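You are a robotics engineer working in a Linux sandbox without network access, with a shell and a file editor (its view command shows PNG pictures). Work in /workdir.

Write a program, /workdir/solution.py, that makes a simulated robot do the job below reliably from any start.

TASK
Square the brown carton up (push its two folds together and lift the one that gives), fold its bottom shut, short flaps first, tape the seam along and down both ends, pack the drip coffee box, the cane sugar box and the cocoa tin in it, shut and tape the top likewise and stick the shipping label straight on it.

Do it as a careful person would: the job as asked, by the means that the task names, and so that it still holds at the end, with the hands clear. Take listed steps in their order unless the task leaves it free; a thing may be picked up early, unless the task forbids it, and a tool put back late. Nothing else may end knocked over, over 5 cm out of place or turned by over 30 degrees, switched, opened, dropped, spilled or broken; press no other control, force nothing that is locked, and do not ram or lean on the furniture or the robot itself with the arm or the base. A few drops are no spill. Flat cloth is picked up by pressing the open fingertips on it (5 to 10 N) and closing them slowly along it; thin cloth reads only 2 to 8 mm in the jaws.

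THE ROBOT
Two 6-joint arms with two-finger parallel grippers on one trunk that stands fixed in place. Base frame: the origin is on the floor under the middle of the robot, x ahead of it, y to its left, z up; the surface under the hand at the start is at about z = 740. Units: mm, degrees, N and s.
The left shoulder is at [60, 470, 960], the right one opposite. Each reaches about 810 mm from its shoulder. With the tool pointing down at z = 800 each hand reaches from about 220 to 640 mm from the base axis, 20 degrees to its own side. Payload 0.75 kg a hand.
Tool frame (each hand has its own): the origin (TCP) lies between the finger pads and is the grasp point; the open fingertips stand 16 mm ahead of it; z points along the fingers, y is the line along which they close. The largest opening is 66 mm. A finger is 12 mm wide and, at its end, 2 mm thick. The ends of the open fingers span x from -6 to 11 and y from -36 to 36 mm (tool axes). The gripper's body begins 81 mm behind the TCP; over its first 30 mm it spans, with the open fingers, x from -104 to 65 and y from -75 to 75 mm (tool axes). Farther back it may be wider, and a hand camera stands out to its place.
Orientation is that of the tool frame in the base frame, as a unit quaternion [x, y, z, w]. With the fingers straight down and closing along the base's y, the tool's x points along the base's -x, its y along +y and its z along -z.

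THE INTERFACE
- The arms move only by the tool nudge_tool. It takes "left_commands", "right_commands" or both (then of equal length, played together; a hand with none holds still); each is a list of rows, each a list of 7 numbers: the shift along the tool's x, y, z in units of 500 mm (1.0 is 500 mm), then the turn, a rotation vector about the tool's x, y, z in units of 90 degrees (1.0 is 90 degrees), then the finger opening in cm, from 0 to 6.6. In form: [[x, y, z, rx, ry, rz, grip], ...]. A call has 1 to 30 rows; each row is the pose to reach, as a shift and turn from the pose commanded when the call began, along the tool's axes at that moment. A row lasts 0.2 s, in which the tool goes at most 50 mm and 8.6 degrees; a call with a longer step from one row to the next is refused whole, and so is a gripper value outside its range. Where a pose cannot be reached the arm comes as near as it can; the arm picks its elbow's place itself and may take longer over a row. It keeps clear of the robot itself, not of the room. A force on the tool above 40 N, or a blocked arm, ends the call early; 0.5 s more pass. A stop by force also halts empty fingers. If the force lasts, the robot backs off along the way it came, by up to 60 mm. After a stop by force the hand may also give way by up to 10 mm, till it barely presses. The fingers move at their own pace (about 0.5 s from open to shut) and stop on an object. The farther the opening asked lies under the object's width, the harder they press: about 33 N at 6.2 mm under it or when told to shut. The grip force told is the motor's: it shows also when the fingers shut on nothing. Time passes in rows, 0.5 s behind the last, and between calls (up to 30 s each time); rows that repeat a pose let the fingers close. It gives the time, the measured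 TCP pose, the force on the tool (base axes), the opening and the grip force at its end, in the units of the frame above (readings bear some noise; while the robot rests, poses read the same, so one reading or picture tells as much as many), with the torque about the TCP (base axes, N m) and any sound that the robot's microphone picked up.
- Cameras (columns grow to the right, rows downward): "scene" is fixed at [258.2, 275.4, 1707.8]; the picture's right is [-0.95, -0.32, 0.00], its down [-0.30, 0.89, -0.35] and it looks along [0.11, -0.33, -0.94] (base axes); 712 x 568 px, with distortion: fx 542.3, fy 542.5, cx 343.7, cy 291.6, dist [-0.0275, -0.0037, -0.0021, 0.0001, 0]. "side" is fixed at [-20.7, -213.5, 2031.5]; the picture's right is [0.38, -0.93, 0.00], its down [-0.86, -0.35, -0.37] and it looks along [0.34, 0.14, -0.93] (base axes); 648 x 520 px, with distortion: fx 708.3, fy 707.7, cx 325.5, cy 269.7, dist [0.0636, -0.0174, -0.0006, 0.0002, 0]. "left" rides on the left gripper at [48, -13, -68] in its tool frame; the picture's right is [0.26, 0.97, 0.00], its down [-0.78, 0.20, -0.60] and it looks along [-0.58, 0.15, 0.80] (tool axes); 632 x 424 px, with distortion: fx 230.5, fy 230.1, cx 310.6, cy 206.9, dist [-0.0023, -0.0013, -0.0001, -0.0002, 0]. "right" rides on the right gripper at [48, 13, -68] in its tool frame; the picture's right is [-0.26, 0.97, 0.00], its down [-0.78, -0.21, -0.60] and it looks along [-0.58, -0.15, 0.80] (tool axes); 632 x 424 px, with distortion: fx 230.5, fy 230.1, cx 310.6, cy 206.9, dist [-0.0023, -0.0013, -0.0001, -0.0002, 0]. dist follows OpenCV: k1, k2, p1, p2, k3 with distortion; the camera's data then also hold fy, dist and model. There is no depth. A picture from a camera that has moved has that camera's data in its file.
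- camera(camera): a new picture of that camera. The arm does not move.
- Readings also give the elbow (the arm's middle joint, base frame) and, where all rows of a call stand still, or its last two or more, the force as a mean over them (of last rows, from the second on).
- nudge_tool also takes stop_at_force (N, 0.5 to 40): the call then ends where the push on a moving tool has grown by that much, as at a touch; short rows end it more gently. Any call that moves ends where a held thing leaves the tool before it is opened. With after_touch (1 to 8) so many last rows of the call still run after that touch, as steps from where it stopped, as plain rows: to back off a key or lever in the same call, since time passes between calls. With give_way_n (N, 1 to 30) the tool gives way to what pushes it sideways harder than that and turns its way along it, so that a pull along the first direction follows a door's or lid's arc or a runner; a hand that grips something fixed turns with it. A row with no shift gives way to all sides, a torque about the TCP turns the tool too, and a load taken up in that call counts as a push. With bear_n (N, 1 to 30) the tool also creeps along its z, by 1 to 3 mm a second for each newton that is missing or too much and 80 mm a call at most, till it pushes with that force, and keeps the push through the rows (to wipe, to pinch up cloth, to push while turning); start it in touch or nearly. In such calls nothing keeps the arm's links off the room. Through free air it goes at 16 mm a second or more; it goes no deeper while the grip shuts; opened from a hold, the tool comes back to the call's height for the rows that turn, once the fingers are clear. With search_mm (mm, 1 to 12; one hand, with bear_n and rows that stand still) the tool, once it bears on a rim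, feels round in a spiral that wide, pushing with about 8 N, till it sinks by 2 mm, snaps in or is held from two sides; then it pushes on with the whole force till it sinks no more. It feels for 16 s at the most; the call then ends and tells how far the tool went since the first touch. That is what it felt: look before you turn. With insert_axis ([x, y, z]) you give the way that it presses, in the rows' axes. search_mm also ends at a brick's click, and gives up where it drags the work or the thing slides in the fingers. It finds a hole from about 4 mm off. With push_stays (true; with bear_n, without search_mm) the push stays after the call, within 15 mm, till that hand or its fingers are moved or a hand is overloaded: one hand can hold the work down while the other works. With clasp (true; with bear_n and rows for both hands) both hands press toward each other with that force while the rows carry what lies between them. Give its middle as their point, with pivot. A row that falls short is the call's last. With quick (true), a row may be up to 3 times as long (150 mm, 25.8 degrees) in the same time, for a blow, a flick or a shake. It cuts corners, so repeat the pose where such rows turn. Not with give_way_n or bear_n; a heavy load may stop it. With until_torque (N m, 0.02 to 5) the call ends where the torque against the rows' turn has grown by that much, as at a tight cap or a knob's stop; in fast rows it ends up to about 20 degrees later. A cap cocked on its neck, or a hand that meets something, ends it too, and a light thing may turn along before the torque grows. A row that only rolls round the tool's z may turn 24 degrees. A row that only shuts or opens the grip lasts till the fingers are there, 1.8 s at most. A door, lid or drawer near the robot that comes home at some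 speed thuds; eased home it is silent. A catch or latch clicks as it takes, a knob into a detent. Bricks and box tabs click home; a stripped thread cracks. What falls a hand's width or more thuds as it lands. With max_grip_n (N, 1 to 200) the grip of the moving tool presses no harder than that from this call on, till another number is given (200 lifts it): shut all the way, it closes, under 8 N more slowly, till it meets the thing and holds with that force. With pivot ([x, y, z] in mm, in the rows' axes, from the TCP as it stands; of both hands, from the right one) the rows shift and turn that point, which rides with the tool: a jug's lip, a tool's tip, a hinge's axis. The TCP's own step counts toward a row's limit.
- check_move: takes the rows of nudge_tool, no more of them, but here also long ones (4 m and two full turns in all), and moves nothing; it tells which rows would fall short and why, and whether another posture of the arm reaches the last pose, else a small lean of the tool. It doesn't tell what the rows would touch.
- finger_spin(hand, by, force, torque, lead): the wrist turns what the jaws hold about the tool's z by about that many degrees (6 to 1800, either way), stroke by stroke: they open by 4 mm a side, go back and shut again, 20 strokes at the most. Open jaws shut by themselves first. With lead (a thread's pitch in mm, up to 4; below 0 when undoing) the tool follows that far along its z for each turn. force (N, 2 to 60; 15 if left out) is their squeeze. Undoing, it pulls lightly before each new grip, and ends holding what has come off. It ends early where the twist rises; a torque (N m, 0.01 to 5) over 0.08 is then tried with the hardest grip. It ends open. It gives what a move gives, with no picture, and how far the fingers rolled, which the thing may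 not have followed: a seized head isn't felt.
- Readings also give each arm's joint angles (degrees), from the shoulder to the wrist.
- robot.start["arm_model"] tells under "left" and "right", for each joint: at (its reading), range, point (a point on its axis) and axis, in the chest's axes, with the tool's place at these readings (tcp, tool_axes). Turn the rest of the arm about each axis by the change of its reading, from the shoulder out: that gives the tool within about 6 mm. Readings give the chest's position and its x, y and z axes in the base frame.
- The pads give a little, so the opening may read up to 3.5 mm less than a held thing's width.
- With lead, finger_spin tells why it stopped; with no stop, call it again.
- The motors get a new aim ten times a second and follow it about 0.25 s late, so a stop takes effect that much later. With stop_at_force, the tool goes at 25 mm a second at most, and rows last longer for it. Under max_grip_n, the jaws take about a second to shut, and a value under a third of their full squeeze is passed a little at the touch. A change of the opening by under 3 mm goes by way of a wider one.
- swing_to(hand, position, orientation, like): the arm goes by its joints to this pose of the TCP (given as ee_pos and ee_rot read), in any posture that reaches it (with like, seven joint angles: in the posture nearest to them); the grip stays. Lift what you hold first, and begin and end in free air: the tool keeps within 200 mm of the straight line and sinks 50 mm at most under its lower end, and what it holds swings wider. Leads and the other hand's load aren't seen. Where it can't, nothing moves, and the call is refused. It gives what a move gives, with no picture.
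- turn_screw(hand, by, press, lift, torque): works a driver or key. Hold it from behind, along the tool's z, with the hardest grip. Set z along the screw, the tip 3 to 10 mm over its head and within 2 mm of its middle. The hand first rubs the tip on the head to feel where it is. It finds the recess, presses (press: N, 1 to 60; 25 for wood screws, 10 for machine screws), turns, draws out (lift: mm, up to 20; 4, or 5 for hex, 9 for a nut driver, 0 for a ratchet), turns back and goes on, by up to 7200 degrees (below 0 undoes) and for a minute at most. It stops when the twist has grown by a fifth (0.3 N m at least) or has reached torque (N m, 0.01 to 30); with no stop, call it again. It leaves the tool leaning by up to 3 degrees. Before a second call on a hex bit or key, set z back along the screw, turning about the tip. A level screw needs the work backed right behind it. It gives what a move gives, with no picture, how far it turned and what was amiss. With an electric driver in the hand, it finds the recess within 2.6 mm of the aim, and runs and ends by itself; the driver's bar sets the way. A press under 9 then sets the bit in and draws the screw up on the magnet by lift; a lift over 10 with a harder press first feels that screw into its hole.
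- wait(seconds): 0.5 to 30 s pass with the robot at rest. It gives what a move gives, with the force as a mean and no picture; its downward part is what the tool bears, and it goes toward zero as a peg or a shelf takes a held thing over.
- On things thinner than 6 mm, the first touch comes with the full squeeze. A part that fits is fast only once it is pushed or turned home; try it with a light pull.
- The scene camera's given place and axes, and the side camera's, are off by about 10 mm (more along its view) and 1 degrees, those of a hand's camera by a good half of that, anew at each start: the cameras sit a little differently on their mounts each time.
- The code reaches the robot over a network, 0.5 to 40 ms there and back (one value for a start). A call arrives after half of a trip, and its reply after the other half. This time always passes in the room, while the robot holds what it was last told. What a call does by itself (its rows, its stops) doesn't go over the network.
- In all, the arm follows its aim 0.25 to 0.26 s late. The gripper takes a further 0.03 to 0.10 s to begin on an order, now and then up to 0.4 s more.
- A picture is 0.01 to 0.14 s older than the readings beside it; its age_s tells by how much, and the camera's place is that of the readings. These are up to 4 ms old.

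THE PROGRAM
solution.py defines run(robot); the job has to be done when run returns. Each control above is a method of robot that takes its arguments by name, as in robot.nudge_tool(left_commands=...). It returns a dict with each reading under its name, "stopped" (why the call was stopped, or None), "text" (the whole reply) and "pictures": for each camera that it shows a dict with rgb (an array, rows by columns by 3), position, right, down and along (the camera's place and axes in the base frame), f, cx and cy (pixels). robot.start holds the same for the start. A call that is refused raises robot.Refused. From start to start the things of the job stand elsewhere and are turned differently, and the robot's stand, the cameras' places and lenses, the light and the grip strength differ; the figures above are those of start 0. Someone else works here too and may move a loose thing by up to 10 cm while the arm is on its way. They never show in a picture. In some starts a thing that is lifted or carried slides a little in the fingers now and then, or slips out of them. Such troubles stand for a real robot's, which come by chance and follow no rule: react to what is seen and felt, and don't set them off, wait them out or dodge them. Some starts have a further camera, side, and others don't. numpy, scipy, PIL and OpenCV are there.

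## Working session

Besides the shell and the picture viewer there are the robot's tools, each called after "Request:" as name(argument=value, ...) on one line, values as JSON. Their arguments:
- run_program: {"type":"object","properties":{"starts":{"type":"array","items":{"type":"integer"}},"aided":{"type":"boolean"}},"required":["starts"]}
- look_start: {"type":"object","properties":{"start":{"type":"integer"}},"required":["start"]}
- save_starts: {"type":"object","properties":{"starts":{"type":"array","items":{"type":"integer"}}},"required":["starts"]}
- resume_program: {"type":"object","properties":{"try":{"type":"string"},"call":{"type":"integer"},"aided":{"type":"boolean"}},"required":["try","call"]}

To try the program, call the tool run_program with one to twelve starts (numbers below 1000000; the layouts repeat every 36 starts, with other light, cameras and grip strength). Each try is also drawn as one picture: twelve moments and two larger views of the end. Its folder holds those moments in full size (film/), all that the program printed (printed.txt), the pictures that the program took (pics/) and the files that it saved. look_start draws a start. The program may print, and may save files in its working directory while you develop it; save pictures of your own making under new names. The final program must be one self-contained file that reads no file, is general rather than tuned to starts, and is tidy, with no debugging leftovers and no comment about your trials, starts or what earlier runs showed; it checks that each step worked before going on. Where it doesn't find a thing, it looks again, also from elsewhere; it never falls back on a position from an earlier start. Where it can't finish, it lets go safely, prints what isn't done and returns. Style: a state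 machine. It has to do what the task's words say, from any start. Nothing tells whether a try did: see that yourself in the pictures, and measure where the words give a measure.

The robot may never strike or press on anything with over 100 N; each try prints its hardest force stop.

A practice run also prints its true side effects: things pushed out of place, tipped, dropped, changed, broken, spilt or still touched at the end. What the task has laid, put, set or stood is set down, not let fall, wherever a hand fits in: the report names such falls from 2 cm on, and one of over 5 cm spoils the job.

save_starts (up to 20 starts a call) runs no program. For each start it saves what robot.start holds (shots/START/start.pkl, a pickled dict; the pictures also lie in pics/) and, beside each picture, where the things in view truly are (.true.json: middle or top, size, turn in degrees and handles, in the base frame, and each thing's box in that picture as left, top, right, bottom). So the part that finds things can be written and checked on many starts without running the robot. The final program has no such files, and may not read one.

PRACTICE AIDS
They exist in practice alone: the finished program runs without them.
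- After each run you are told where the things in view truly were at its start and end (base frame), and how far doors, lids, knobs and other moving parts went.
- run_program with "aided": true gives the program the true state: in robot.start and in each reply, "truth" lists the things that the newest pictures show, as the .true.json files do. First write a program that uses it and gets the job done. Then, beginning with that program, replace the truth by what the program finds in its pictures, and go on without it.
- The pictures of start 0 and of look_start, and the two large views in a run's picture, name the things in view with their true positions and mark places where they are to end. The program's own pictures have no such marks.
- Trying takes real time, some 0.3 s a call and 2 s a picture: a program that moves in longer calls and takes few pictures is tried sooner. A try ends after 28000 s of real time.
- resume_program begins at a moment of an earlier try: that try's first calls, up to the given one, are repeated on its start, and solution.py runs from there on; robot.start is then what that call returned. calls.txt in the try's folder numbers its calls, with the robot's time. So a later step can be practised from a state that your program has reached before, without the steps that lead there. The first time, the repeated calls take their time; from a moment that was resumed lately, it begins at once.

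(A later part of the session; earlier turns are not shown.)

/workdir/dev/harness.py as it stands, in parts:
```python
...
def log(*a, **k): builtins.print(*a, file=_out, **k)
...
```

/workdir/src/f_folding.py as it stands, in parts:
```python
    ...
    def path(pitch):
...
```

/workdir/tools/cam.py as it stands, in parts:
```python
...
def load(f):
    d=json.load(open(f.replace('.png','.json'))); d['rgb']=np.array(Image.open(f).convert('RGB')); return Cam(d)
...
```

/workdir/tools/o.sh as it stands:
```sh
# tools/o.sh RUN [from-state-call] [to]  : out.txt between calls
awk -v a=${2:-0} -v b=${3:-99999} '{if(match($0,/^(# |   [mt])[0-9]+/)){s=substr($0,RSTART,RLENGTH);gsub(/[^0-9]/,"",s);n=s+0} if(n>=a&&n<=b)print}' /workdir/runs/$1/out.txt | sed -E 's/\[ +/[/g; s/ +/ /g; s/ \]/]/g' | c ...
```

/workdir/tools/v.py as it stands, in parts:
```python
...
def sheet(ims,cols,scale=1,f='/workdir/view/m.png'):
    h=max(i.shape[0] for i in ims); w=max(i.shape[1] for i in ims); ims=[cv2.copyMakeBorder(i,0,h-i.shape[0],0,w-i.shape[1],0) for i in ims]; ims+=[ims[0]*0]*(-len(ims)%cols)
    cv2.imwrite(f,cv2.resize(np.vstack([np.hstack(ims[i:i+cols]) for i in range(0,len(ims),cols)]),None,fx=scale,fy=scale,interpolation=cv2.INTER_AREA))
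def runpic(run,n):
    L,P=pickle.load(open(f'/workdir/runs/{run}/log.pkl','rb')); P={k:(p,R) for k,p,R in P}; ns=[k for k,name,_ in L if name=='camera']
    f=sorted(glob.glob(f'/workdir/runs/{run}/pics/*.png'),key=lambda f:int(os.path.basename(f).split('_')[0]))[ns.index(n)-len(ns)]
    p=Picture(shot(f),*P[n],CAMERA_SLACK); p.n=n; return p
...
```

Request:
resume_program(try="054_start120", call=280, aided=true)

```text
start 120: the program ran to its end; ended at 867 s after 257 calls; force stops 0; side effects: none; picture: runs/055_start120/film.png
truly, at the start (base frame, mm): brown carton middle [433.0, -47.0, 742.0], turned -90.0 degrees; drip coffee box middle [317.0, 152.0, 761.0], turned -160.0 degrees; brown carton inside top [388.0, -47.0, 818.0], turned -90.0 degrees; cane sugar box middle [403.0, 263.0, 755.0], turned -139.0 degrees; cocoa tin middle [599.0, 94.0, 760.0], turned 92.0 degrees; shipping label middle [531.0, 258.0, 815.0], turned -90.0 degrees; brown carton front bottom flap middle [344.0, -47.0, 742.0], turned to 0.0 degrees (shut 90.0, open 0.0); brown carton left bottom flap middle [348.0, -17.0, 748.0], turned to 0.0 degrees (shut 90.0, open 0.0); brown carton back bottom flap middle [344.0, -197.0, 751.0], turned to 0.0 degrees (shut 90.0, open 0.0); brown carton left wall middle [433.0, -17.0, 748.0], turned to 2.0 degrees (shut 90.0, open 0.0); brown carton back wall middle [433.0, -197.0, 751.0], turned to 178.0 degrees (shut 90.0, open 0.0); brown carton left top flap middle [518.0, -17.0, 748.0], turned to 0.0 degrees (shut 90.0, open 0.0); brown carton front top flap middle [522.0, -47.0, 742.0], turned to 0.0 degrees (shut 90.0, open 0.0); brown carton back top flap middle [522.0, -197.0, 751.0], turned to 0.0 degrees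 (shut 90.0, open 0.0); label feeder middle [564.0, 258.0, 777.0], turned -90.0 degrees
truly, at the end (base frame, mm): brown carton middle [432.0, 85.0, 792.0], turned -51.0 degrees; drip coffee box middle [344.0, 71.0, 768.0], turned 129.0 degrees; brown carton inside top [372.0, 37.0, 748.0], turned -51.0 degrees; cane sugar box middle [342.0, 71.0, 804.0], turned 130.0 degrees; cocoa tin middle [403.0, -5.0, 767.0], turned -6.0 degrees; shipping label middle [403.0, 65.0, 845.0], turned -140.0 degrees
truly, parts that move: brown carton front bottom flap turns from 90 (shut) to 0 (open) degrees: 0 at the start, 0 to 90.3 on the way, 90 at the end; brown carton left bottom flap turns from 90 (shut) to 0 (open) degrees: 0 at the start, 0 to 122.6 on the way, 89.7 at the end; brown carton back bottom flap turns from 90 (shut) to 0 (open) degrees: 0 at the start, -1.4 to 90.3 on the way, 90 at the end; brown carton left wall turns from 90 (shut) to 0 (open) degrees: 2 at the start, 2 to 135 on the way, 89.9 at the end; brown carton back wall turns from 90 (shut) to 0 (open) degrees: 178 at the start, 45 to 178 on the way, 90.1 at the end; brown carton left top flap turns from 90 (shut) to 0 (open) degrees: 0 at the start, -53.3 to 104.3 on the way, 89.9 at the end; brown carton front top flap turns from 90 (shut) to 0 (open) degrees: 0 at the start, -46.4 to 90.3 on the way, 90.2 at the end; brown carton back top flap turns from 90 (shut) to 0 (open) degrees: 0 at the start, -48 to 90.3 on the way, 89.9 at the end
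```

View /workdir/runs/055_start120/film.png

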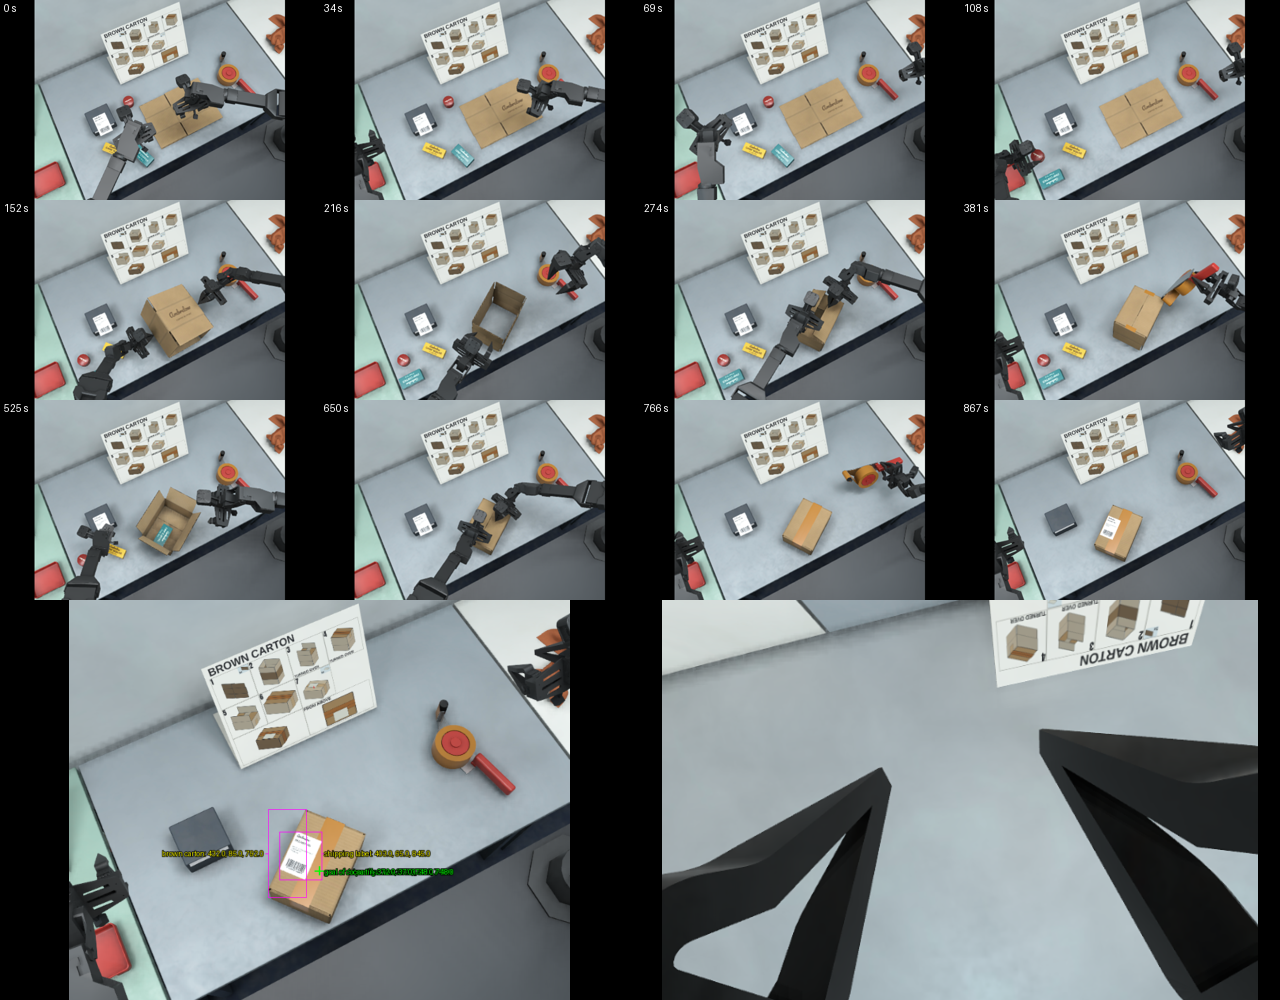

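```bash
cd /workdir; grep -E '^#|enter|!!|SHORT|STOP|REFUSED|SOUND|  =|snap' runs/055_start120/out.txt | sed -E 's/\[ +/[/g; s/ +/ /g' | cut -c1-150; cat view/dry.txt | cut -c1-420
```

```text
# 280 splay t=444 real=724
 = carton [380.3 -13.4 -56.4] flaps [0 0 0 -1] err [-5.5 3.2] -0.5 z 792 
 enter 288 left room 14 option [0] [50 11 94 1 47 -1]
 enter 289 right room 14 option [0] [37 18 83 28 73 -82]
# 301 pack t=487 real=799
 = carton [374. -12.2 -58.5] flaps [-28 -31 -25 -23] err [-7.9 4.1] -1.0 z 792 btf=-25 ftf=-24 ltf=-28 rtf=-30
 enter 306 left room 13 option [0] [6 -9 133 21 55 -96]
 = drip coffee box [319.6 413. ] err [-6.4 2. ] -0
 = carton [374.7 -11.9 -58.4] flaps [-31 -31 -25 -24] err [-7.2 4.4] -0.9 z 792 btf=-25 ftf=-24 ltf=-28 rtf=-30
 = carton [374.5 -12.4 -58.4] flaps [-29 -31 -25 -24] err [-7.3 3.9] -1.0 z 792 btf=-25 ftf=-24 ltf=-28 rtf=-30
 enter 325 left room 13 option [0] [35 14 107 -20 56 86]
 = cane sugar box [397.5 267.2] err [-5.5 4.2] -1
 = carton [374.3 -12. -58.4] flaps [-29 -31 -25 -23] err [-7.6 4.4] -1.0 z 792 btf=-25 ftf=-24 ltf=-28 rtf=-30
 = carton [374.6 -12.2 -58.4] flaps [-30 -31 -25 -23] err [-7.3 4.1] -0.9 z 792 btf=-25 ftf=-24 ltf=-28 rtf=-30
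 enter 343 left room 11 option [0] [8 -7 137 0 18 0]
 = cocoa tin [419.8 414.6] err [-6.2 1.6] 0
 = carton [374.6 -12.1 -58.3] flaps [-29 -31 -25 -23] err [-7.2 4.2] -0.8 z 792 btf=-25 ftf=-24 ltf=-28 rtf=-30
# 360 shut t=574 real=964
 = carton [376.6 -14.2 -58.4] flaps [-30 -31 -26 -24] err [-5.3 2.2] -1.0 z 792 btf=-25 ftf=-24 ltf=-28 rtf=-30
 enter 374 left room 8 option [0] [56 -3 148 0 -33 0]
 enter 376 right room 14 option [0] [15 36 84 69 83 -119]
# 398 hold t=652 real=1097
 = carton [379.1 -12.2 -56. ] flaps [82 83 50 52] err [-4.7 3.3] -0.9 z 792 btf=52 ftf=52 ltf=87 rtf=87
 enter 407 left room 14 option [0] [57 14 107 0 14 0]
 = carton [377.9 -10.7 -56.3] flaps [90 90 90 82] err [-6.1 4.4] -1.0 z 792 
# 414 tape t=670 real=1124
 enter 414 right room 7 option [0] [-2 6 116 0 57 169]
 = gun [612.4 -481.3] err [-0.2 3.1] -1.4
 enter 418 right room 8 option [0] [-2 8 115 0 58 169]
 t436 true -122 -41 v -7 psi 143 est -120 -33 want -120 -32 145 4 -1 gap 21.4 snap rip
 SHORT 468 right arm can: row 1 (row 1: joint 2 at its end (1 is at the shoulder); short by 8.0 mm and 1.0 degrees)
 t472 true 122 -47 v 4 psi 52 est 118 -43 want 120 -56 52 -4 0 gap 23.0 snap
# 484 check_tape t=776 real=1362
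 = carton [379.1 -12.4 -56.1] flaps [90 90 90 86] err [-4.3 2.5] -1.0 z 792 
# 493 stick_label t=787 real=1377
 = label [522.5 262.1] err [-8.5 4.1] -0.7
 enter 496 right room 14 option [0] [51 7 113 0 24 0]
 enter 497 left room 13 option [0] [49 17 137 60 -55 -113]
 = carton [367.2 39.4 -51.4] flaps [90 90 88 88] err [-5.8 2.9] -0.7 z 792 
# 537 end t=867 real=1515
0 flat [ 385. -115.  -85.] bot [378. -55. -56.] pack [375. -15. -56.] carried 2 calls 350 rows 1750
   shut:lsing=-3 hold:swing-hands=-32 splay2:hands=-3 pack2:swing-hands=-23 shut2:lsing=-2 hold2:swing-hands=-16 hold2:lsing=-2 tape2:rtrunk=-13 tape2:lsing=-1
1 flat [ 385. -105.  -75.] bot [378. -55. -56.] pack [375. -15. -56.] carried 3 calls 364 rows 1808
   shut:lsing=-3 hold:swing-hands=-32 splay2:hands=-3 pack2:swing-hands=-23 shut2:lsing=-2 hold2:swing-hands=-16 hold2:lsing=-2 tape2:rtrunk=-13 tape2:lsing=-1
2 flat [ 355. -105.  -95.] bot [378. -55. -56.] pack [375. -25. -56.] carried 0 calls 123 rows 502
   square:lD=-5 shut:lsing=-3 hold:swing-hands=-32 tape:rroom=-19
   !! tape: the right arm has no room for this
   !! Not done: taping the bottom, packing the drip coffee box, packing the cane sugar box, packing the cocoa tin, shutting the top, taping the top, the label
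3 flat [ 385. -115.  -85.] bot [378. -55. -56.] pack [375. -15. -56.] carried 2 calls 351 rows 1767
   shut:lsing=-3 hold:swing-hands=-32 splay2:hands=-3 pack2:swing-hands=-23 pack2:lsing=-3 shut2:lsing=-2 hold2:swing-hands=-16 hold2:lsing=-2 tape2:rtrunk=-13 tape2:lsing=-1
4 flat [ 375. -135.  -75.] bot [378. -55. -56.] pack [375. -25. -56.] carried 3 calls 364 rows 1841
   shut:lsing=-3 hold:swing-hands=-32 splay2:hands=-4 pack2:swing-hands=-23 shut2:lsing=-1 hold2:swing-hands=-16 hold2:lsing=-1 tape2:rtrunk=-13
5 flat [ 385. -115.  -85.] bot [378. -55. -56.] pack [375. -15. -56.] carried 2 calls 351 rows 1749
   clear_table:lroom=-6 clear_table:lJ2=-1 shut:lsing=-3 hold:swing-hands=-32 splay2:hands=-3 pack2:swing-hands=-23 shut2:lsing=-2 hold2:swing-hands=-16 hold2:lsing=-2 tape2:rtrunk=-13 tape2:lsing=-1
6 flat [ 385. -145.  -75.] bot [368. -65. -56.] pack [365. -35. -56.] carried 3 calls 365 rows 1842
   clear_table:ljump=-11 clear_table:lsing=-1 stand_up:ltrunk=-4 shut:lsing=-3 hold:swing-hands=-32 splay2:hands=-5 pack2:swing-hands=-22 pack2:lsing=-3 shut2:lsing=-1 hold2:swing-hands=-16 hold2:lsing=-1 tape2:rtrunk=-13
7 flat [ 385. -115.  -85.] bot [378. -55. -56.] pack [375. -15. -56.] carried 3 calls 362 rows 1810
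   shut:lsing=-3 hold:swing-hands=-32 splay2:hands=-3 pack2:swing-hands=-23 shut2:lsing=-2 hold2:swing-hands=-16 hold2:lsing=-2 tape2:rtrunk=-13 tape2:lsing=-1
8 flat [385. -75. -85.] bot [378. -55. -56.] pack [375. -15. -56.] carried -1 calls 112 rows 447
   square:r-gun=-17 shut:lsing=-3 hold:swing-hands=-32 tape:rroom=-19
   !! tape: the right arm has no room for this
   !! Not done: taping the bottom, packing the drip coffee box, packing the cane sugar box, packing the cocoa tin, shutting the top, taping the top, the label
9 flat [385. -85. -85.] bot [378. -55. -56.] pack [375. -15. -56.] carried -1 calls 112 rows 444
   clear_table:lroom=-1 shut:lsing=-3 hold:swing-hands=-32 tape:rroom=-19
   !! tape: the right arm has no room for this
   !! Not done: taping the bottom, packing the drip coffee box, packing the cane sugar box, packing the cocoa tin, shutting the top, taping the top, the label
10 flat [ 385. -115.  -85.] bot [378. -55. -56.] pack [375. -15. -56.] carried 3 calls 361 rows 1820
   shut:lsing=-3 hold:swing-hands=-32 splay2:hands=-3 pack2:swing-hands=-23 shut2:lsing=-2 hold2:swing-hands=-16 hold2:lsing=-2 tape2:rtrunk=-13 tape2:lsing=-1
11 flat [ 375. -115.  -75.] bot [378. -55. -56.] pack [375. -15. -56.] carried 3 calls 365 rows 1836
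   clear_table:lroom=-3 clear_table:l-feeder=-5 shut:lsing=-3 hold:swing-hands=-32 splay2:hands=-3 pack2:swing-hands=-23 shut2:lsing=-2 hold2:swing-hands=-16 hold2:lsing=-2 tape2:rtrunk=-13 tape2:lsing=-1 stick_label2:swing-hands=-12
12 flat [ 385. -115.  -85.] bot [378. -55. -56.] pack [375. -15. -56.] carried 2 calls 353 rows 1755
   shut:lsing=-3 hold:swing-hands=-32 splay2:hands=-3 pack2:swing-hands=-23 shut2:lsing=-2 hold2:swing-hands=-16 hold2:lsing=-2 tape2:rtrunk=-13 tape2:lsing=-1
13 flat [ 385. -115.  -85.] bot [378. -55. -56.] pack [375. -15. -56.] carried 3 calls 361 rows 1810
   clear_table:lroom=-2 shut:lsing=-3 hold:swing-hands=-32 splay2:hands=-3 pack2:swing-hands=-23 pack2:lsing=-3 shut2:lsing=-2 hold2:swing-hands=-16 hold2:lsing=-2 tape2:rtrunk=-13 tape2:lsing=-1
14 flat [ 385. -115.  -85.] bot [378. -55. -56.] pack [375. -15. -56.] carried 3 calls 337 rows 1637
   clear_table:lroom=-2 shut:lsing=-3 hold:swing-hands=-32 splay2:hands=-3 pack2:swing-hands=-23 shut2:lsing=-2 hold2:swing-hands=-16 hold2:lsing=-2 tape2:rtrunk=-13 tape2:lsing=-1 stick_label2:lroom=-21
   !! stick_label: the left arm has no room for this
   !! Not done: the label
15 flat [ 385. -115.  -85.] bot [378. -55. -56.] pack [375. -15. -56.] carried 3 calls 364 rows 1821
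   shut:lsing=-3 hold:swing-hands=-32 splay2:hands=-3 pack2:swing-hands=-23 shut2:lsing=-2 hold2:swing-hands=-16 hold2:lsing=-2 tape2:rtrunk=-13 tape2:lsing=-1
16 flat [ 385. -115.  -75.] bot [378. -55. -56.] pack [375. -15. -56.] carried 3 calls 337 rows 1639
   clear_table:ljump=-2 shut:lsing=-3 hold:swing-hands=-32 splay2:hands=-3 pack2:swing-hands=-23 shut2:lsing=-2 hold2:swing-hands=-16 hold2:lsing=-2 tape2:rtrunk=-13 tape2:lsing=-1 stick_label2:lroom=-inf
   !! stick_label: the left arm has no room for this
   !! Not done: the label
17 flat [ 385. -115.  -85.] bot [378. -55. -56.] pack [375. -15. -56.] carried 3 calls 361 rows 1809
   shut:lsing=-3 hold:swing-hands=-32 splay2:hands=-3 pack2:swing-hands=-23 shut2:lsing=-2 hold2:swing-hands=-16 hold2:lsing=-2 tape2:rtrunk=-13 tape2:lsing=-1
18 flat [ 375. -135.  -85.] bot [358. -95. -56.] pack [355. -75. -56.] carried 0 calls 214 rows 976
   square:lD=-1 square:l-feeder=-10 square:r-gun=-17 stand_up:ltrunk=-8 stand_up:lroom=-2 shut:lsing=-3 hold:swing-hands=-33 tape:rroom=-2 tape:rJ6=-2 splay2:hands=-8 pack2:swing-hands=-21 pack2:lroom=-110
   !! pack: the left arm has no room for this
   !! Not done: packing the drip coffee box, packing the cane sugar box, packing the cocoa tin, shutting the top, taping the top, the label
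19 flat [ 385. -115.  -75.] bot [378. -55. -56.] pack [375. -15. -56.] carried 3 calls 362 rows 1808
   clear_table:ljump=-3 shut:lsing=-3 hold:swing-hands=-32 splay2:hands=-3 pack2:swing-hands=-23 shut2:lsing=-2 hold2:swing-hands=-16 hold2:lsing=-2 tape2:rtrunk=-13 tape2:lsing=-1
20 flat [ 385. -115.  -85.] bot [378. -55. -56.] pack [375. -15. -56.] carried 3 calls 363 rows 1825
   shut:lsing=-3 hold:swing-hands=-32 splay2:hands=-3 pack2:swing-hands=-23 shut2:lsing=-2 hold2:swing-hands=-16 hold2:lsing=-2 tape2:rtrunk=-13 tape2:lsing=-1
21 flat [ 385. -115.  -85.] bot [378. -55. -56.] pack [375. -15. -56.] carried 3 calls 363 rows 1817
   shut:lsing=-3 hold:swing-hands=-32 splay2:hands=-3 pack2:swing-hands=-23 shut2:lsing=-2 hold2:swing-hands=-16 hold2:lsing=-2 tape2:rtrunk=-13 tape2:lsing=-1
22 flat [385. -95. -85.] bot [378. -55. -56.] pack [375. -15. -56.] carried -1 calls 112 rows 441
   shut:lsing=-3 hold:swing-hands=-32 tape:rroom=-19
   !! tape: the right arm has no room for this
   !! Not done: taping the bottom, packing the drip coffee box, packing the cane sugar box, packing the cocoa tin, shutting the top, taping the top, the label
23 flat [ 385. -115.  -85.] bot [378. -55. -56.] pack [375. -15. -56.] carried 3 calls 361 rows 1801
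   shut:lsing=-3 hold:swing-hands=-32 splay2:hands=-3 pack2:swing-hands=-23 shut2:lsing=-2 hold2:swing-hands=-16 hold2:lsing=-2 tape2:rtrunk=-13 tape2:lsing=-1
24 flat [385. -85. -75.] bot [368. -65. -56.] pack [365. -45. -56.] carried 0 calls 124 rows 509
   clear_table:l-feeder=-3 square:l-feeder=-10 square:rD=-1 square:r-gun=-17 stand_up:ltrunk=-4 shut:lsing=-3 hold:swing-hands=-32 tape:rroom=-19
   !! tape: the right arm has no room for this
   !! Not done: taping the bottom, packing the drip coffee box, packing the cane sugar box, packing the cocoa tin, shutting the top, taping the top, the label
25 flat [ 385. -115.  -85.] bot [378. -55. -56.] pack [375. -15. -56.] carried 2 calls 351 rows 1748
   shut:lsing=-3 hold:swing-hands=-32 splay2:hands=-3 pack2:swing-hands=-23 shut2:lsing=-2 hold2:swing-hands=-16 hold2:lsing=-2 tape2:rtrunk=-13 tape2:lsing=-1
26 flat [ 385. -115.  -75.] bot [378. -55. -56.] pack [375. -15. -56.] carried 0 calls 126 rows 511
   calibrate:swing-hands=-6 shut:lsing=-3 hold:swing-hands=-32 tape:rroom=-14
   !! tape: the right arm has no room for this
   !! Not done: taping the bottom, packing the drip coffee box, packing the cane sugar box, packing the cocoa tin, shutting the top, taping the top, the label
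27 flat [ 385. -115.  -75.] bot [378. -55. -56.] pack [375. -15. -56.] carried 3 calls 363 rows 1801
   shut:lsing=-3 hold:swing-hands=-32 splay2:hands=-3 pack2:swing-hands=-23 shut2:lsing=-2 hold2:swing-hands=-16 hold2:lsing=-2 tape2:rtrunk=-13 tape2:lsing=-1 stick_label2:swing-hands=-41
28 flat [ 385. -125.  -85.] bot [378. -55. -56.] pack [375. -15. -56.] carried -1 calls 31 rows 124
   clear_table:lroom=-inf
   !! clear_table: the left arm has no room for this
   !! Not done: squaring the carton, shutting the bottom, taping the bottom, packing the drip coffee box, packing the cane sugar box, packing the cocoa tin, shutting the top, taping the top, the label
29 flat [ 385. -115.  -85.] bot [378. -55. -56.] pack [375. -15. -56.] carried 3 calls 362 rows 1829
   shut:lsing=-3 hold:swing-hands=-32 splay2:hands=-3 pack2:swing-hands=-23 pack2:lsing=-3 shut2:lsing=-2 hold2:swing-hands=-16 hold2:lsing=-2 tape2:rtrunk=-13 tape2:lsing=-1
30 flat [385. -75. -85.] bot [378. -55. -56.] pack [375. -15. -56.] carried -1 calls 114 rows 447
   shut:lsing=-3 hold:swing-hands=-32 tape:rroom=-19
   !! tape: the right arm has no room for this
   !! Not done: taping the bottom, packing the drip coffee box, packing the cane sugar box, packing the cocoa tin, shutting the top, taping the top, the label
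31 flat [ 385. -115.  -85.] bot [378. -55. -56.] pack [375. -15. -56.] carried 2 calls 348 rows 1761
   shut:lsing=-3 hold:swing-hands=-32 splay2:hands=-3 pack2:swing-hands=-23 shut2:lsing=-2 hold2:swing-hands=-16 hold2:lsing=-2 tape2:rtrunk=-13 tape2:lsing=-1
32 flat [ 385. -115.  -85.] bot [378. -55. -56.] pack [375. -15. -56.] carried 3 calls 361 rows 1832
   shut:lsing=-3 hold:swing-hands=-32 splay2:hands=-3 pack2:swing-hands=-23 shut2:lsing=-2 hold2:swing-hands=-16 hold2:lsing=-2 tape2:rtrunk=-13 tape2:lsing=-1
33 flat [385. -95. -85.] bot [378. -55. -56.] pack [375. -15. -56.] carried 0 calls 124 rows 500
   clear_table:ljump=-1 shut:lsing=-3 hold:swing-hands=-32 tape:rroom=-19
   !! tape: the right arm has no room for this
   !! Not done: taping the bottom, packing the drip coffee box, packing the cane sugar box, packing the cocoa tin, shutting the top, taping the top, the label
34 flat [ 385. -115.  -75.] bot [378. -55. -56.] pack [375. -15. -56.] carried 2 calls 352 rows 1752
   shut:lsing=-3 hold:swing-hands=-32 splay2:hands=-3 pack2:swing-hands=-23 pack2:lsing=-3 shut2:lsing=-2 hold2:swing-hands=-16 hold2:lsing=-2 tape2:rtrunk=-13 tape2:lsing=-1
35 flat [ 385. -115.  -85.] bot [378. -55. -56.] pack [375. -15. -56.] carried 3 calls 362 rows 1815
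   shut:lsing=-3 hold:swing-hands=-32 splay2:hands=-3 pack2:swing-hands=-23 shut2:lsing=-2 hold2:swing-hands=-16 hold2:lsing=-2 tape2:rtrunk=-13 tape2:lsing=-1
```

```bash
cd /workdir; W=120 tools/o.sh 055_start120 428 474 | grep -E '^ t'; W=130 tools/o.sh 055_start120 497 530 | head -30; ls runs/055_start120/pics | tail -12; grep -E '^ +t[0-9]' runs/054_start120/out.txt | head -18 | sed -E 's/ +/ /g'
```

```text
 t430 true -155 -58 v -7 psi 144 est -156 -54 want -156 -56 145 0 0 gap 21.4
 t431 true -130 -60 v -7 psi 144 est -131 -57 want -132 -56 145 0 0 gap 21.4
 t432 true -120 -60 v -6 psi 145 est -121 -58 want -120 -56 145 2 0 gap 21.4 rip
 t433 true -120 -61 v -5 psi 144 est -120 -57 want -120 -56 145 4 -1 gap 21.4
 t434 true -120 -53 v -7 psi 144 est -120 -48 want -120 -48 145 4 -1 gap 21.4
 t435 true -121 -46 v -8 psi 144 est -121 -40 want -120 -40 145 4 -1 gap 21.4
 t436 true -122 -41 v -7 psi 143 est -120 -33 want -120 -32 145 4 -1 gap 21.4 snap rip
 t437 true -121 -30 v -8 psi 143 est -120 -24 want -120 -24 145 4 -1 gap 21.6 rip
 t438 true -121 -24 v -8 psi 143 est -120 -17 want -120 -16 145 4 -1 gap 21.6
 t439 true -120 -14 v -6 psi 144 est -121 -8 want -120 -8 145 4 -1 gap 21.6 rip
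 t440 true -121 -8 v -6 psi 143 est -120 0 want -120 0 145 4 -1 gap 21.6
 t441 true -111 9 v -6 psi 145 est -111 16 want -120 8 145 4 -1 gap 21.6
 t442 true -96 22 v -1 psi 99 est -98 18 want -97 19 100 0 0 gap 21.8
 t443 true -92 13 v -3 psi 99 est -96 8 want -97 12 98 0 4 gap 21.8 rip
 t444 true -89 12 v -2 psi 99 est -94 12 want -97 12 98 0 4 gap 21.8
 t445 true -75 12 v -6 psi 91 est -81 11 want -83 12 90 0 5 gap 21.8 rip
 t446 true -58 13 v -3 psi 91 est -64 12 want -65 12 90 0 5 gap 21.8
 t447 true -38 12 v -2 psi 91 est -43 12 want -42 12 90 0 5 gap 21.8 rip
 t448 true -13 13 v -2 psi 91 est -20 12 want -20 12 90 0 5 gap 21.8 rip
 t452 true 13 12 v -1 psi 78 est 4 13 want 5 12 76 0 5 gap 21.8 rip
 t453 true 39 13 v -2 psi 61 est 33 13 want 30 12 60 0 5 gap 21.8 rip
 t454 true 63 12 v -1 psi 45 est 59 11 want 55 12 44 0 5 gap 21.8 rip
 t455 true 83 12 v 1 psi 28 est 80 10 want 78 12 28 0 5 gap 21.8 rip
 t456 true 88 14 v -1 psi 28 est 86 12 want 84 12 28 1 5 gap 21.8 rip
 t457 true 93 13 v 2 psi 28 est 92 11 want 90 12 28 1 5 gap 21.8
 t458 true 99 12 v 2 psi 28 est 98 11 want 96 12 28 1 5 gap 21.8
 t459 true 113 7 v -1 psi 28 est 110 9 want 102 12 28 1 5 gap 21.9
 t460 true 125 -15 v -2 psi 31 est 122 -9 want 108 12 28 1 5 gap 21.7
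 t461 true 133 -4 v 9 psi 29 est 128 -2 want 126 -4 28 0 0 gap 21.7
 t462 true 121 -8 v 6 psi 28 est 117 -7 want 120 -9 28 -3 0 gap 21.5 rip
 t463 true 121 -11 v 6 psi 28 est 121 -8 want 120 -9 28 -3 0 gap 21.6
 t464 true 120 -13 v 6 psi 29 est 126 -17 want 120 -9 28 -4 0 gap 22.1
 t465 true 121 -16 v 8 psi 27 est 120 -20 want 120 -20 28 -4 0 gap 22.2
 t466 true 120 -24 v 5 psi 26 est 120 -29 want 120 -32 28 -4 0 gap 22.2 rip
 t467 true 120 -36 v 6 psi 27 est 121 -41 want 120 -44 28 -4 0 gap 22.3
 t468 true 120 -36 v 7 psi 27 est 121 -41 want 120 -56 28 -4 0 gap 22.3
 t469 true 121 -45 v 5 psi 33 est 120 -47 want 120 -56 34 -4 0 gap 22.6 rip
 t470 true 121 -45 v 4 psi 39 est 122 -47 want 120 -56 40 -4 0 gap 23.1
 t471 true 121 -45 v 4 psi 45 est 117 -43 want 120 -56 46 -4 0 gap 23.0
 t472 true 122 -47 v 4 psi 52 est 118 -43 want 120 -56 52 -4 0 gap 23.0 snap
 t473 true 164 -42 v 2 psi 52 est 161 -39 want 160 -56 52 0 0 gap 23.0
 t474 true 173 82 v 6 psi 70 est 171 85 want 170 70 70 0 0 gap 23.0
 m500 l [446 265 814] e[-1 2 -1] F[-2 1 2] g30 
 m501 l [487 264 813] e[-1 1 -2] F[-2 2 3] g30 
 m502 l [489 263 821] e[2 0 6] F[-13 6 14] g0 
 m503 l [462 264 874] e[-1 1 -1] F[2 -2 -4] g0 
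 m504 l [389 46 920] e[1 0 0] F[-3 2 1] g0 
 m505 l [392 44 883] e[2 0 3] F[0 2 2] g0 
 m506 l [392 43 859] e[1 1 2] F[-2 4 3] g0 
 m507 r [431 -10 878] e[2 -3 0] F[-3 -5 1] g0 
 m508 r [433 -2 849] e[16 -11 2] F[-3 -8 10] g0 
 m509 l [395 43 860] e[4 1 3] F[-2 2 1] g14 
 m510 l [370 72 858] e[0 0 1] F[2 -3 -2] g14 
 m511 l [345 110 925] e[-1 0 0] F[1 -3 -2] g30 
 m513 r [438 -23 859] e[-1 -1 2] F[0 0 -3] g0 
 m515 r [423 -34 860] e[3 0 2] F[0 0 -3] g0 
 m517 r [458 -11 860] e[2 -2 2] F[1 0 -3] g0 
 m518 r [398 -69 928] e[-1 1 0] F[4 3 -1] g0 
 m521 l [285 106 1076] e[-1 -1 0] F[-1 3 -2] g66 
 m525 r [284 -129 1080] e[1 0 4] F[3 1 0] g66 
 find [523, 527] card q 0.68 [368.4 40.2 -51.5 -0.5 90. 90. 90. 85.1] 1.2s
 find [531, 534] card q 0.82 [367.2 39.4 -51.7 0.5 90. 90. 88.3 88.4] 0.9s
 = carton [367.2 39.4 -51.4] flaps [90 90 88 88] err [-5.8 2.9] -0.7 z 792 
547_right.json
547_right.png
550_left.json
550_left.png
578_left.json
578_left.png
583_right.json
583_right.png
587_left.json
587_left.png
590_right.json
590_right.png
 t199 true -125 63 v 2 psi 144 est -124 68 want -126 65 145 0 0 gap 21.8
 t202 true -161 -58 v -1 psi 143 est -156 -56 want -156 -56 145 0 0 gap 21.8
 t203 true -137 -58 v -1 psi 144 est -131 -57 want -132 -56 145 0 0 gap 21.8
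 t204 true -120 -58 v -2 psi 144 est -114 -56 want -120 -56 145 2 0 gap 21.8
 t205 true -121 -60 v -1 psi 143 est -120 -56 want -120 -56 145 2 0 gap 21.8
 t206 true -120 -60 v -3 psi 143 est -120 -56 want -120 -56 145 4 -1 gap 21.8
 t207 true -120 -53 v -2 psi 143 est -120 -48 want -120 -48 145 4 -1 gap 21.8
 t208 true -120 -44 v -2 psi 143 est -120 -39 want -120 -40 145 4 -1 gap 21.8 rip
 t209 true -120 -36 v -1 psi 143 est -120 -30 want -120 -32 145 4 -1 gap 21.8
 t210 true -120 -28 v 0 psi 142 est -120 -21 want -120 -24 145 4 -1 gap 21.8 rip
 t211 true -119 -22 v -1 psi 143 est -120 -14 want -120 -16 145 4 -1 gap 21.8
 t212 true -121 -13 v -0 psi 142 est -120 -6 want -120 -8 145 4 -1 gap 21.6
 t213 true -121 -7 v -1 psi 142 est -120 1 want -120 0 145 4 -1 gap 21.7 rip
 t214 true -112 8 v -1 psi 143 est -112 15 want -120 8 145 4 -1 gap 22.1 rip
 t215 true -93 26 v 4 psi 98 est -93 21 want -97 19 100 0 0 gap 21.8
 t216 true -96 13 v 3 psi 95 est -96 6 want -97 12 98 0 4 gap 21.8
 t217 true -93 13 v 6 psi 96 est -96 11 want -97 12 98 0 4 gap 21.8
 t218 true -77 12 v 5 psi 88 est -82 10 want -83 12 90 0 5 gap 21.8 rip
```

```bash
cd /workdir; ls runs/055_start120/pics/*.png | tail -9; python3 - <<'E'
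import cv2,glob,numpy as np
fs=sorted(glob.glob('/workdir/runs/055_start120/pics/*.png'))[-7:]
fs=[fs[0],fs[1],fs[3],fs[4],fs[5],fs[6]]
ims=[cv2.imread(f) for f in fs]
cv2.imwrite('/workdir/view/m.png',np.vstack([np.hstack(ims[:3]),np.hstack(ims[3:])]))
E
```

```text
runs/055_start120/pics/469_right.png
runs/055_start120/pics/481_right.png
runs/055_start120/pics/542_left.png
runs/055_start120/pics/547_right.png
runs/055_start120/pics/550_left.png
runs/055_start120/pics/578_left.png
runs/055_start120/pics/583_right.png
runs/055_start120/pics/587_left.png
runs/055_start120/pics/590_right.png
```

View /workdir/view/m.png

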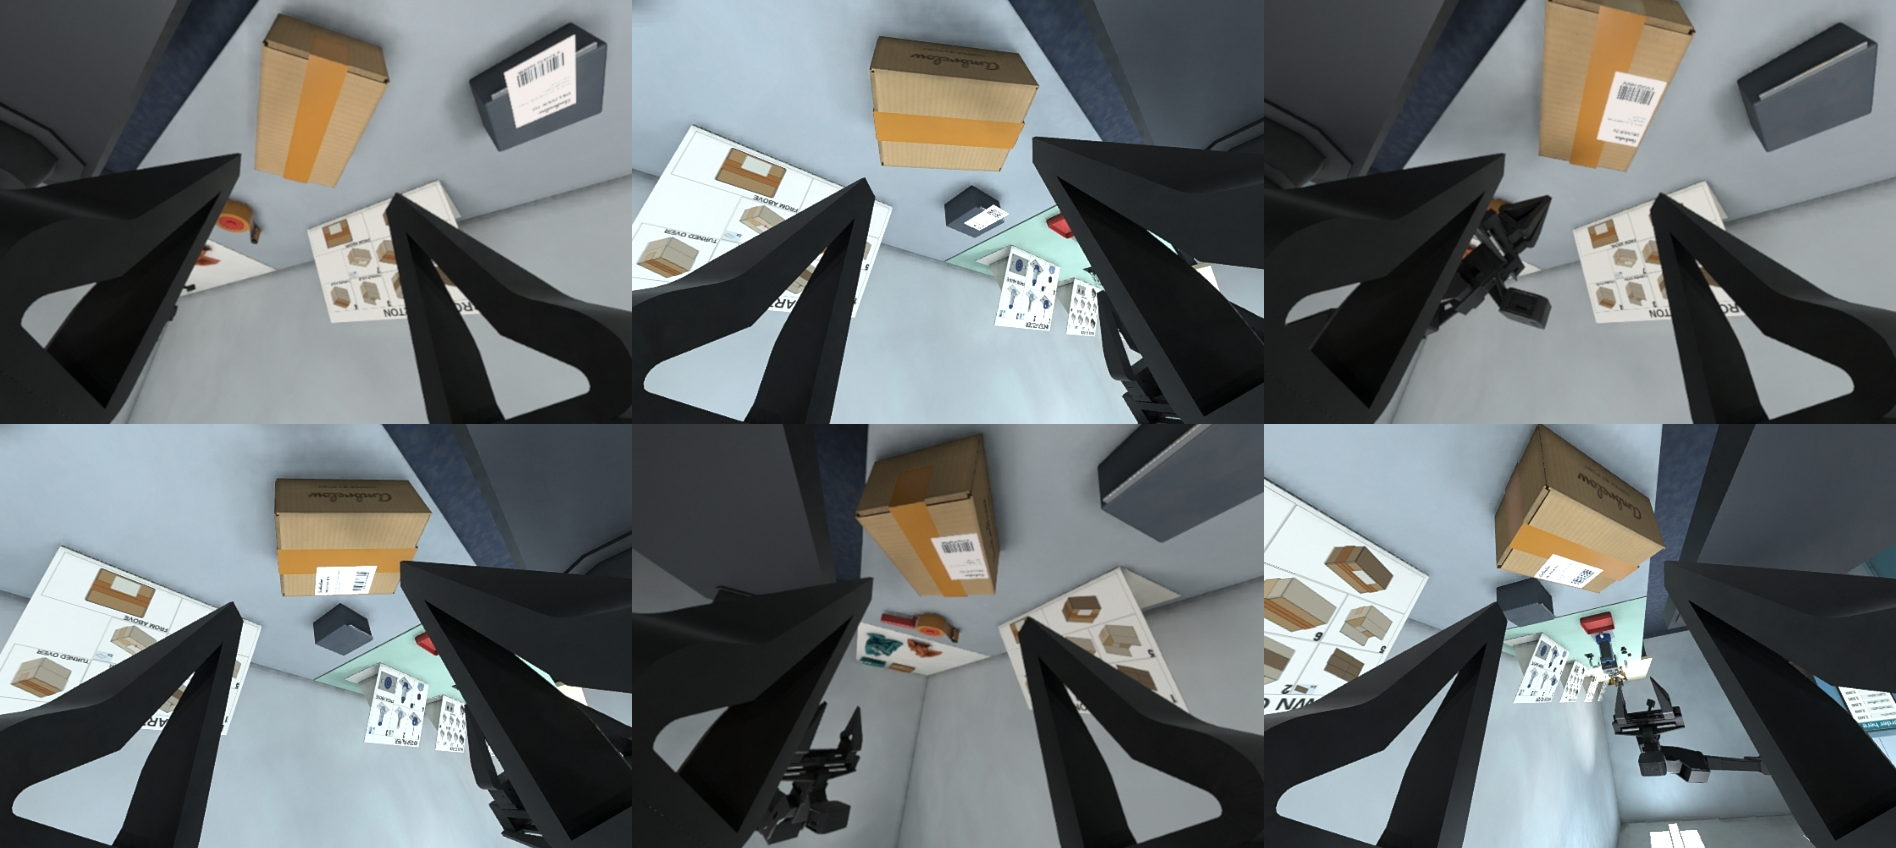

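```bash
cd /workdir; python3 - <<'E'
import cv2,glob,numpy as np
p='/workdir/runs/055_start120/pics/'
a=cv2.imread(p+'590_right.png')[0:180,210:420]; b=cv2.imread(p+'547_right.png')[120:240,50:190]; c=cv2.imread(p+'587_left.png')[0:180,200:410]
a=np.clip(a*1.6,0,255).astype('u1'); c=np.clip(c*1.6,0,255).astype('u1')
cv2.imwrite('/workdir/view/m.png',np.hstack([cv2.resize(x,(630,540),interpolation=cv2.INTER_CUBIC) for x in (a,c,b)]))
E
```

```text
(no output)
```

View /workdir/view/m.png

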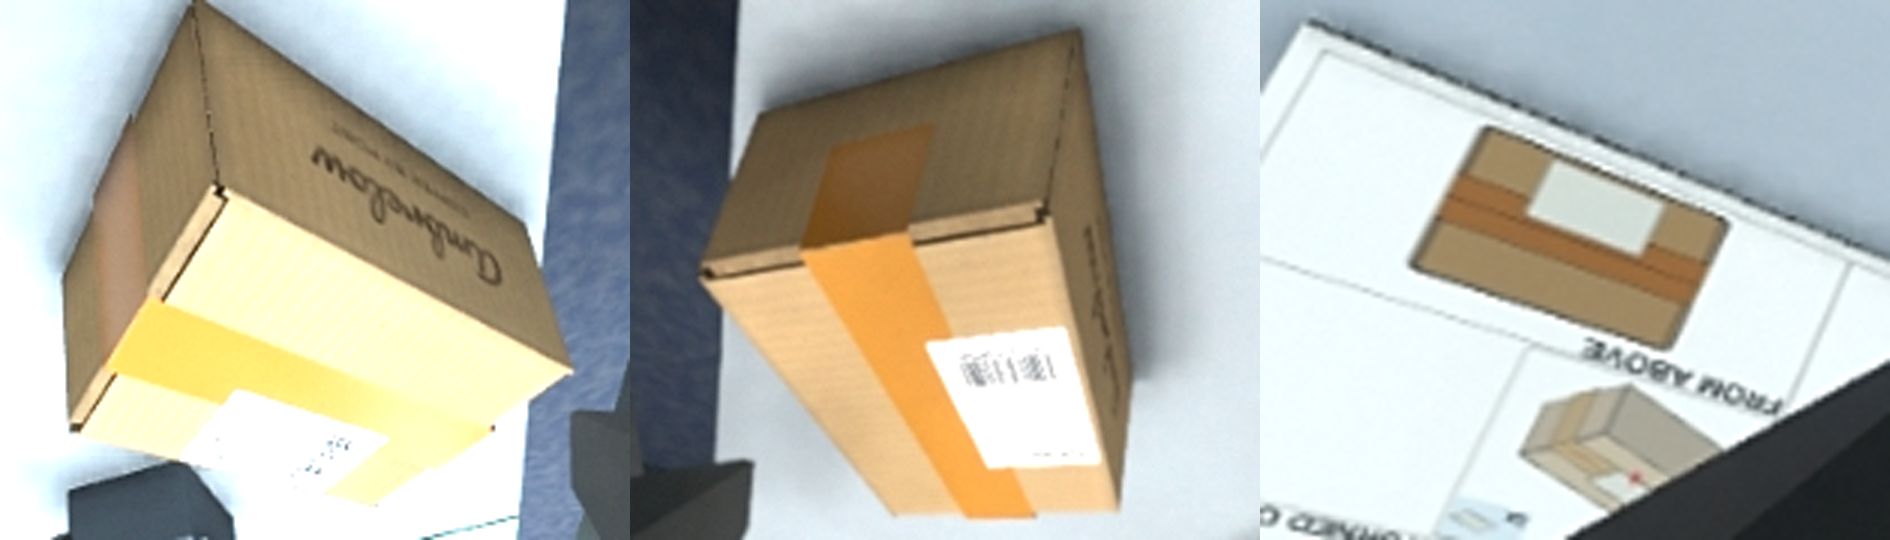

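```bash
cd /workdir; grep -E '^ +t[0-9]' runs/054_start120/out.txt | tail -21 | sed -E 's/ +/ /g'; python3 - <<'E'
import sys; sys.path.insert(0,'/workdir/tools'); from v import *
ims=[]
for run in ('054_start120','054_start3','054_start5'):
    L=pickle.load(open(f'/workdir/runs/{run}/log.pkl','rb'))[0]; ns=[k for k,name,_ in L if name=='camera' and 255<k<276]
    p=runpic(run,ns[0]); ims.append(np.clip(p.rgb*1.3,0,255).astype('u1')[0:260,160:460,::-1])
sheet(ims,3,2)
E
```

```text
 t226 true 40 13 v 6 psi 59 est 32 11 want 30 12 60 0 5 gap 21.8 rip
 t227 true 67 13 v 5 psi 43 est 58 11 want 55 12 44 0 5 gap 21.8 rip
 t228 true 91 13 v 7 psi 26 est 82 10 want 78 12 28 0 5 gap 21.8 rip
 t229 true 96 12 v 8 psi 26 est 86 11 want 84 12 28 1 5 gap 21.8
 t230 true 101 11 v 9 psi 26 est 92 11 want 90 12 28 1 5 gap 21.8
 t231 true 116 4 v 3 psi 26 est 107 4 want 96 12 28 1 5 gap 22.0
 t232 true 128 -7 v 9 psi 28 est 128 -3 want 126 -4 28 0 0 gap 21.8
 t233 true 120 -14 v 10 psi 28 est 124 -13 want 120 -9 28 -3 0 gap 22.2
 t234 true 120 -7 v 13 psi 26 est 118 -5 want 120 -9 28 -3 0 gap 22.2
 t235 true 120 -12 v 8 psi 27 est 121 -10 want 120 -9 28 -3 0 gap 22.3
 t236 true 119 -10 v 9 psi 26 est 114 -1 want 120 -9 28 -4 0 gap 21.9
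 t237 true 119 -31 v 10 psi 29 est 120 -21 want 120 -20 28 -4 0 gap 21.9 rip
 t238 true 120 -43 v 10 psi 30 est 120 -31 want 120 -32 28 -4 0 gap 21.9 rip
 t239 true 121 -56 v 9 psi 30 est 121 -45 want 120 -44 28 -4 0 gap 22.0
 t240 true 120 -68 v 8 psi 30 est 126 -64 want 120 -56 28 -4 0 gap 22.4
 t241 true 121 -65 v 10 psi 35 est 122 -60 want 120 -56 34 -4 0 gap 22.8
 t242 true 120 -63 v 10 psi 40 est 123 -59 want 120 -56 40 -4 0 gap 23.2
 t243 true 120 -62 v 10 psi 47 est 121 -56 want 120 -56 46 -4 0 gap 23.6
 t244 true 122 -61 v 9 psi 52 est 123 -55 want 120 -56 52 -4 0 gap 23.7 snap
 t245 true 159 -58 v 9 psi 52 est 161 -52 want 160 -56 52 0 0 gap 23.7
 t246 true 166 67 v 13 psi 70 est 169 72 want 170 70 70 0 0 gap 23.7
```

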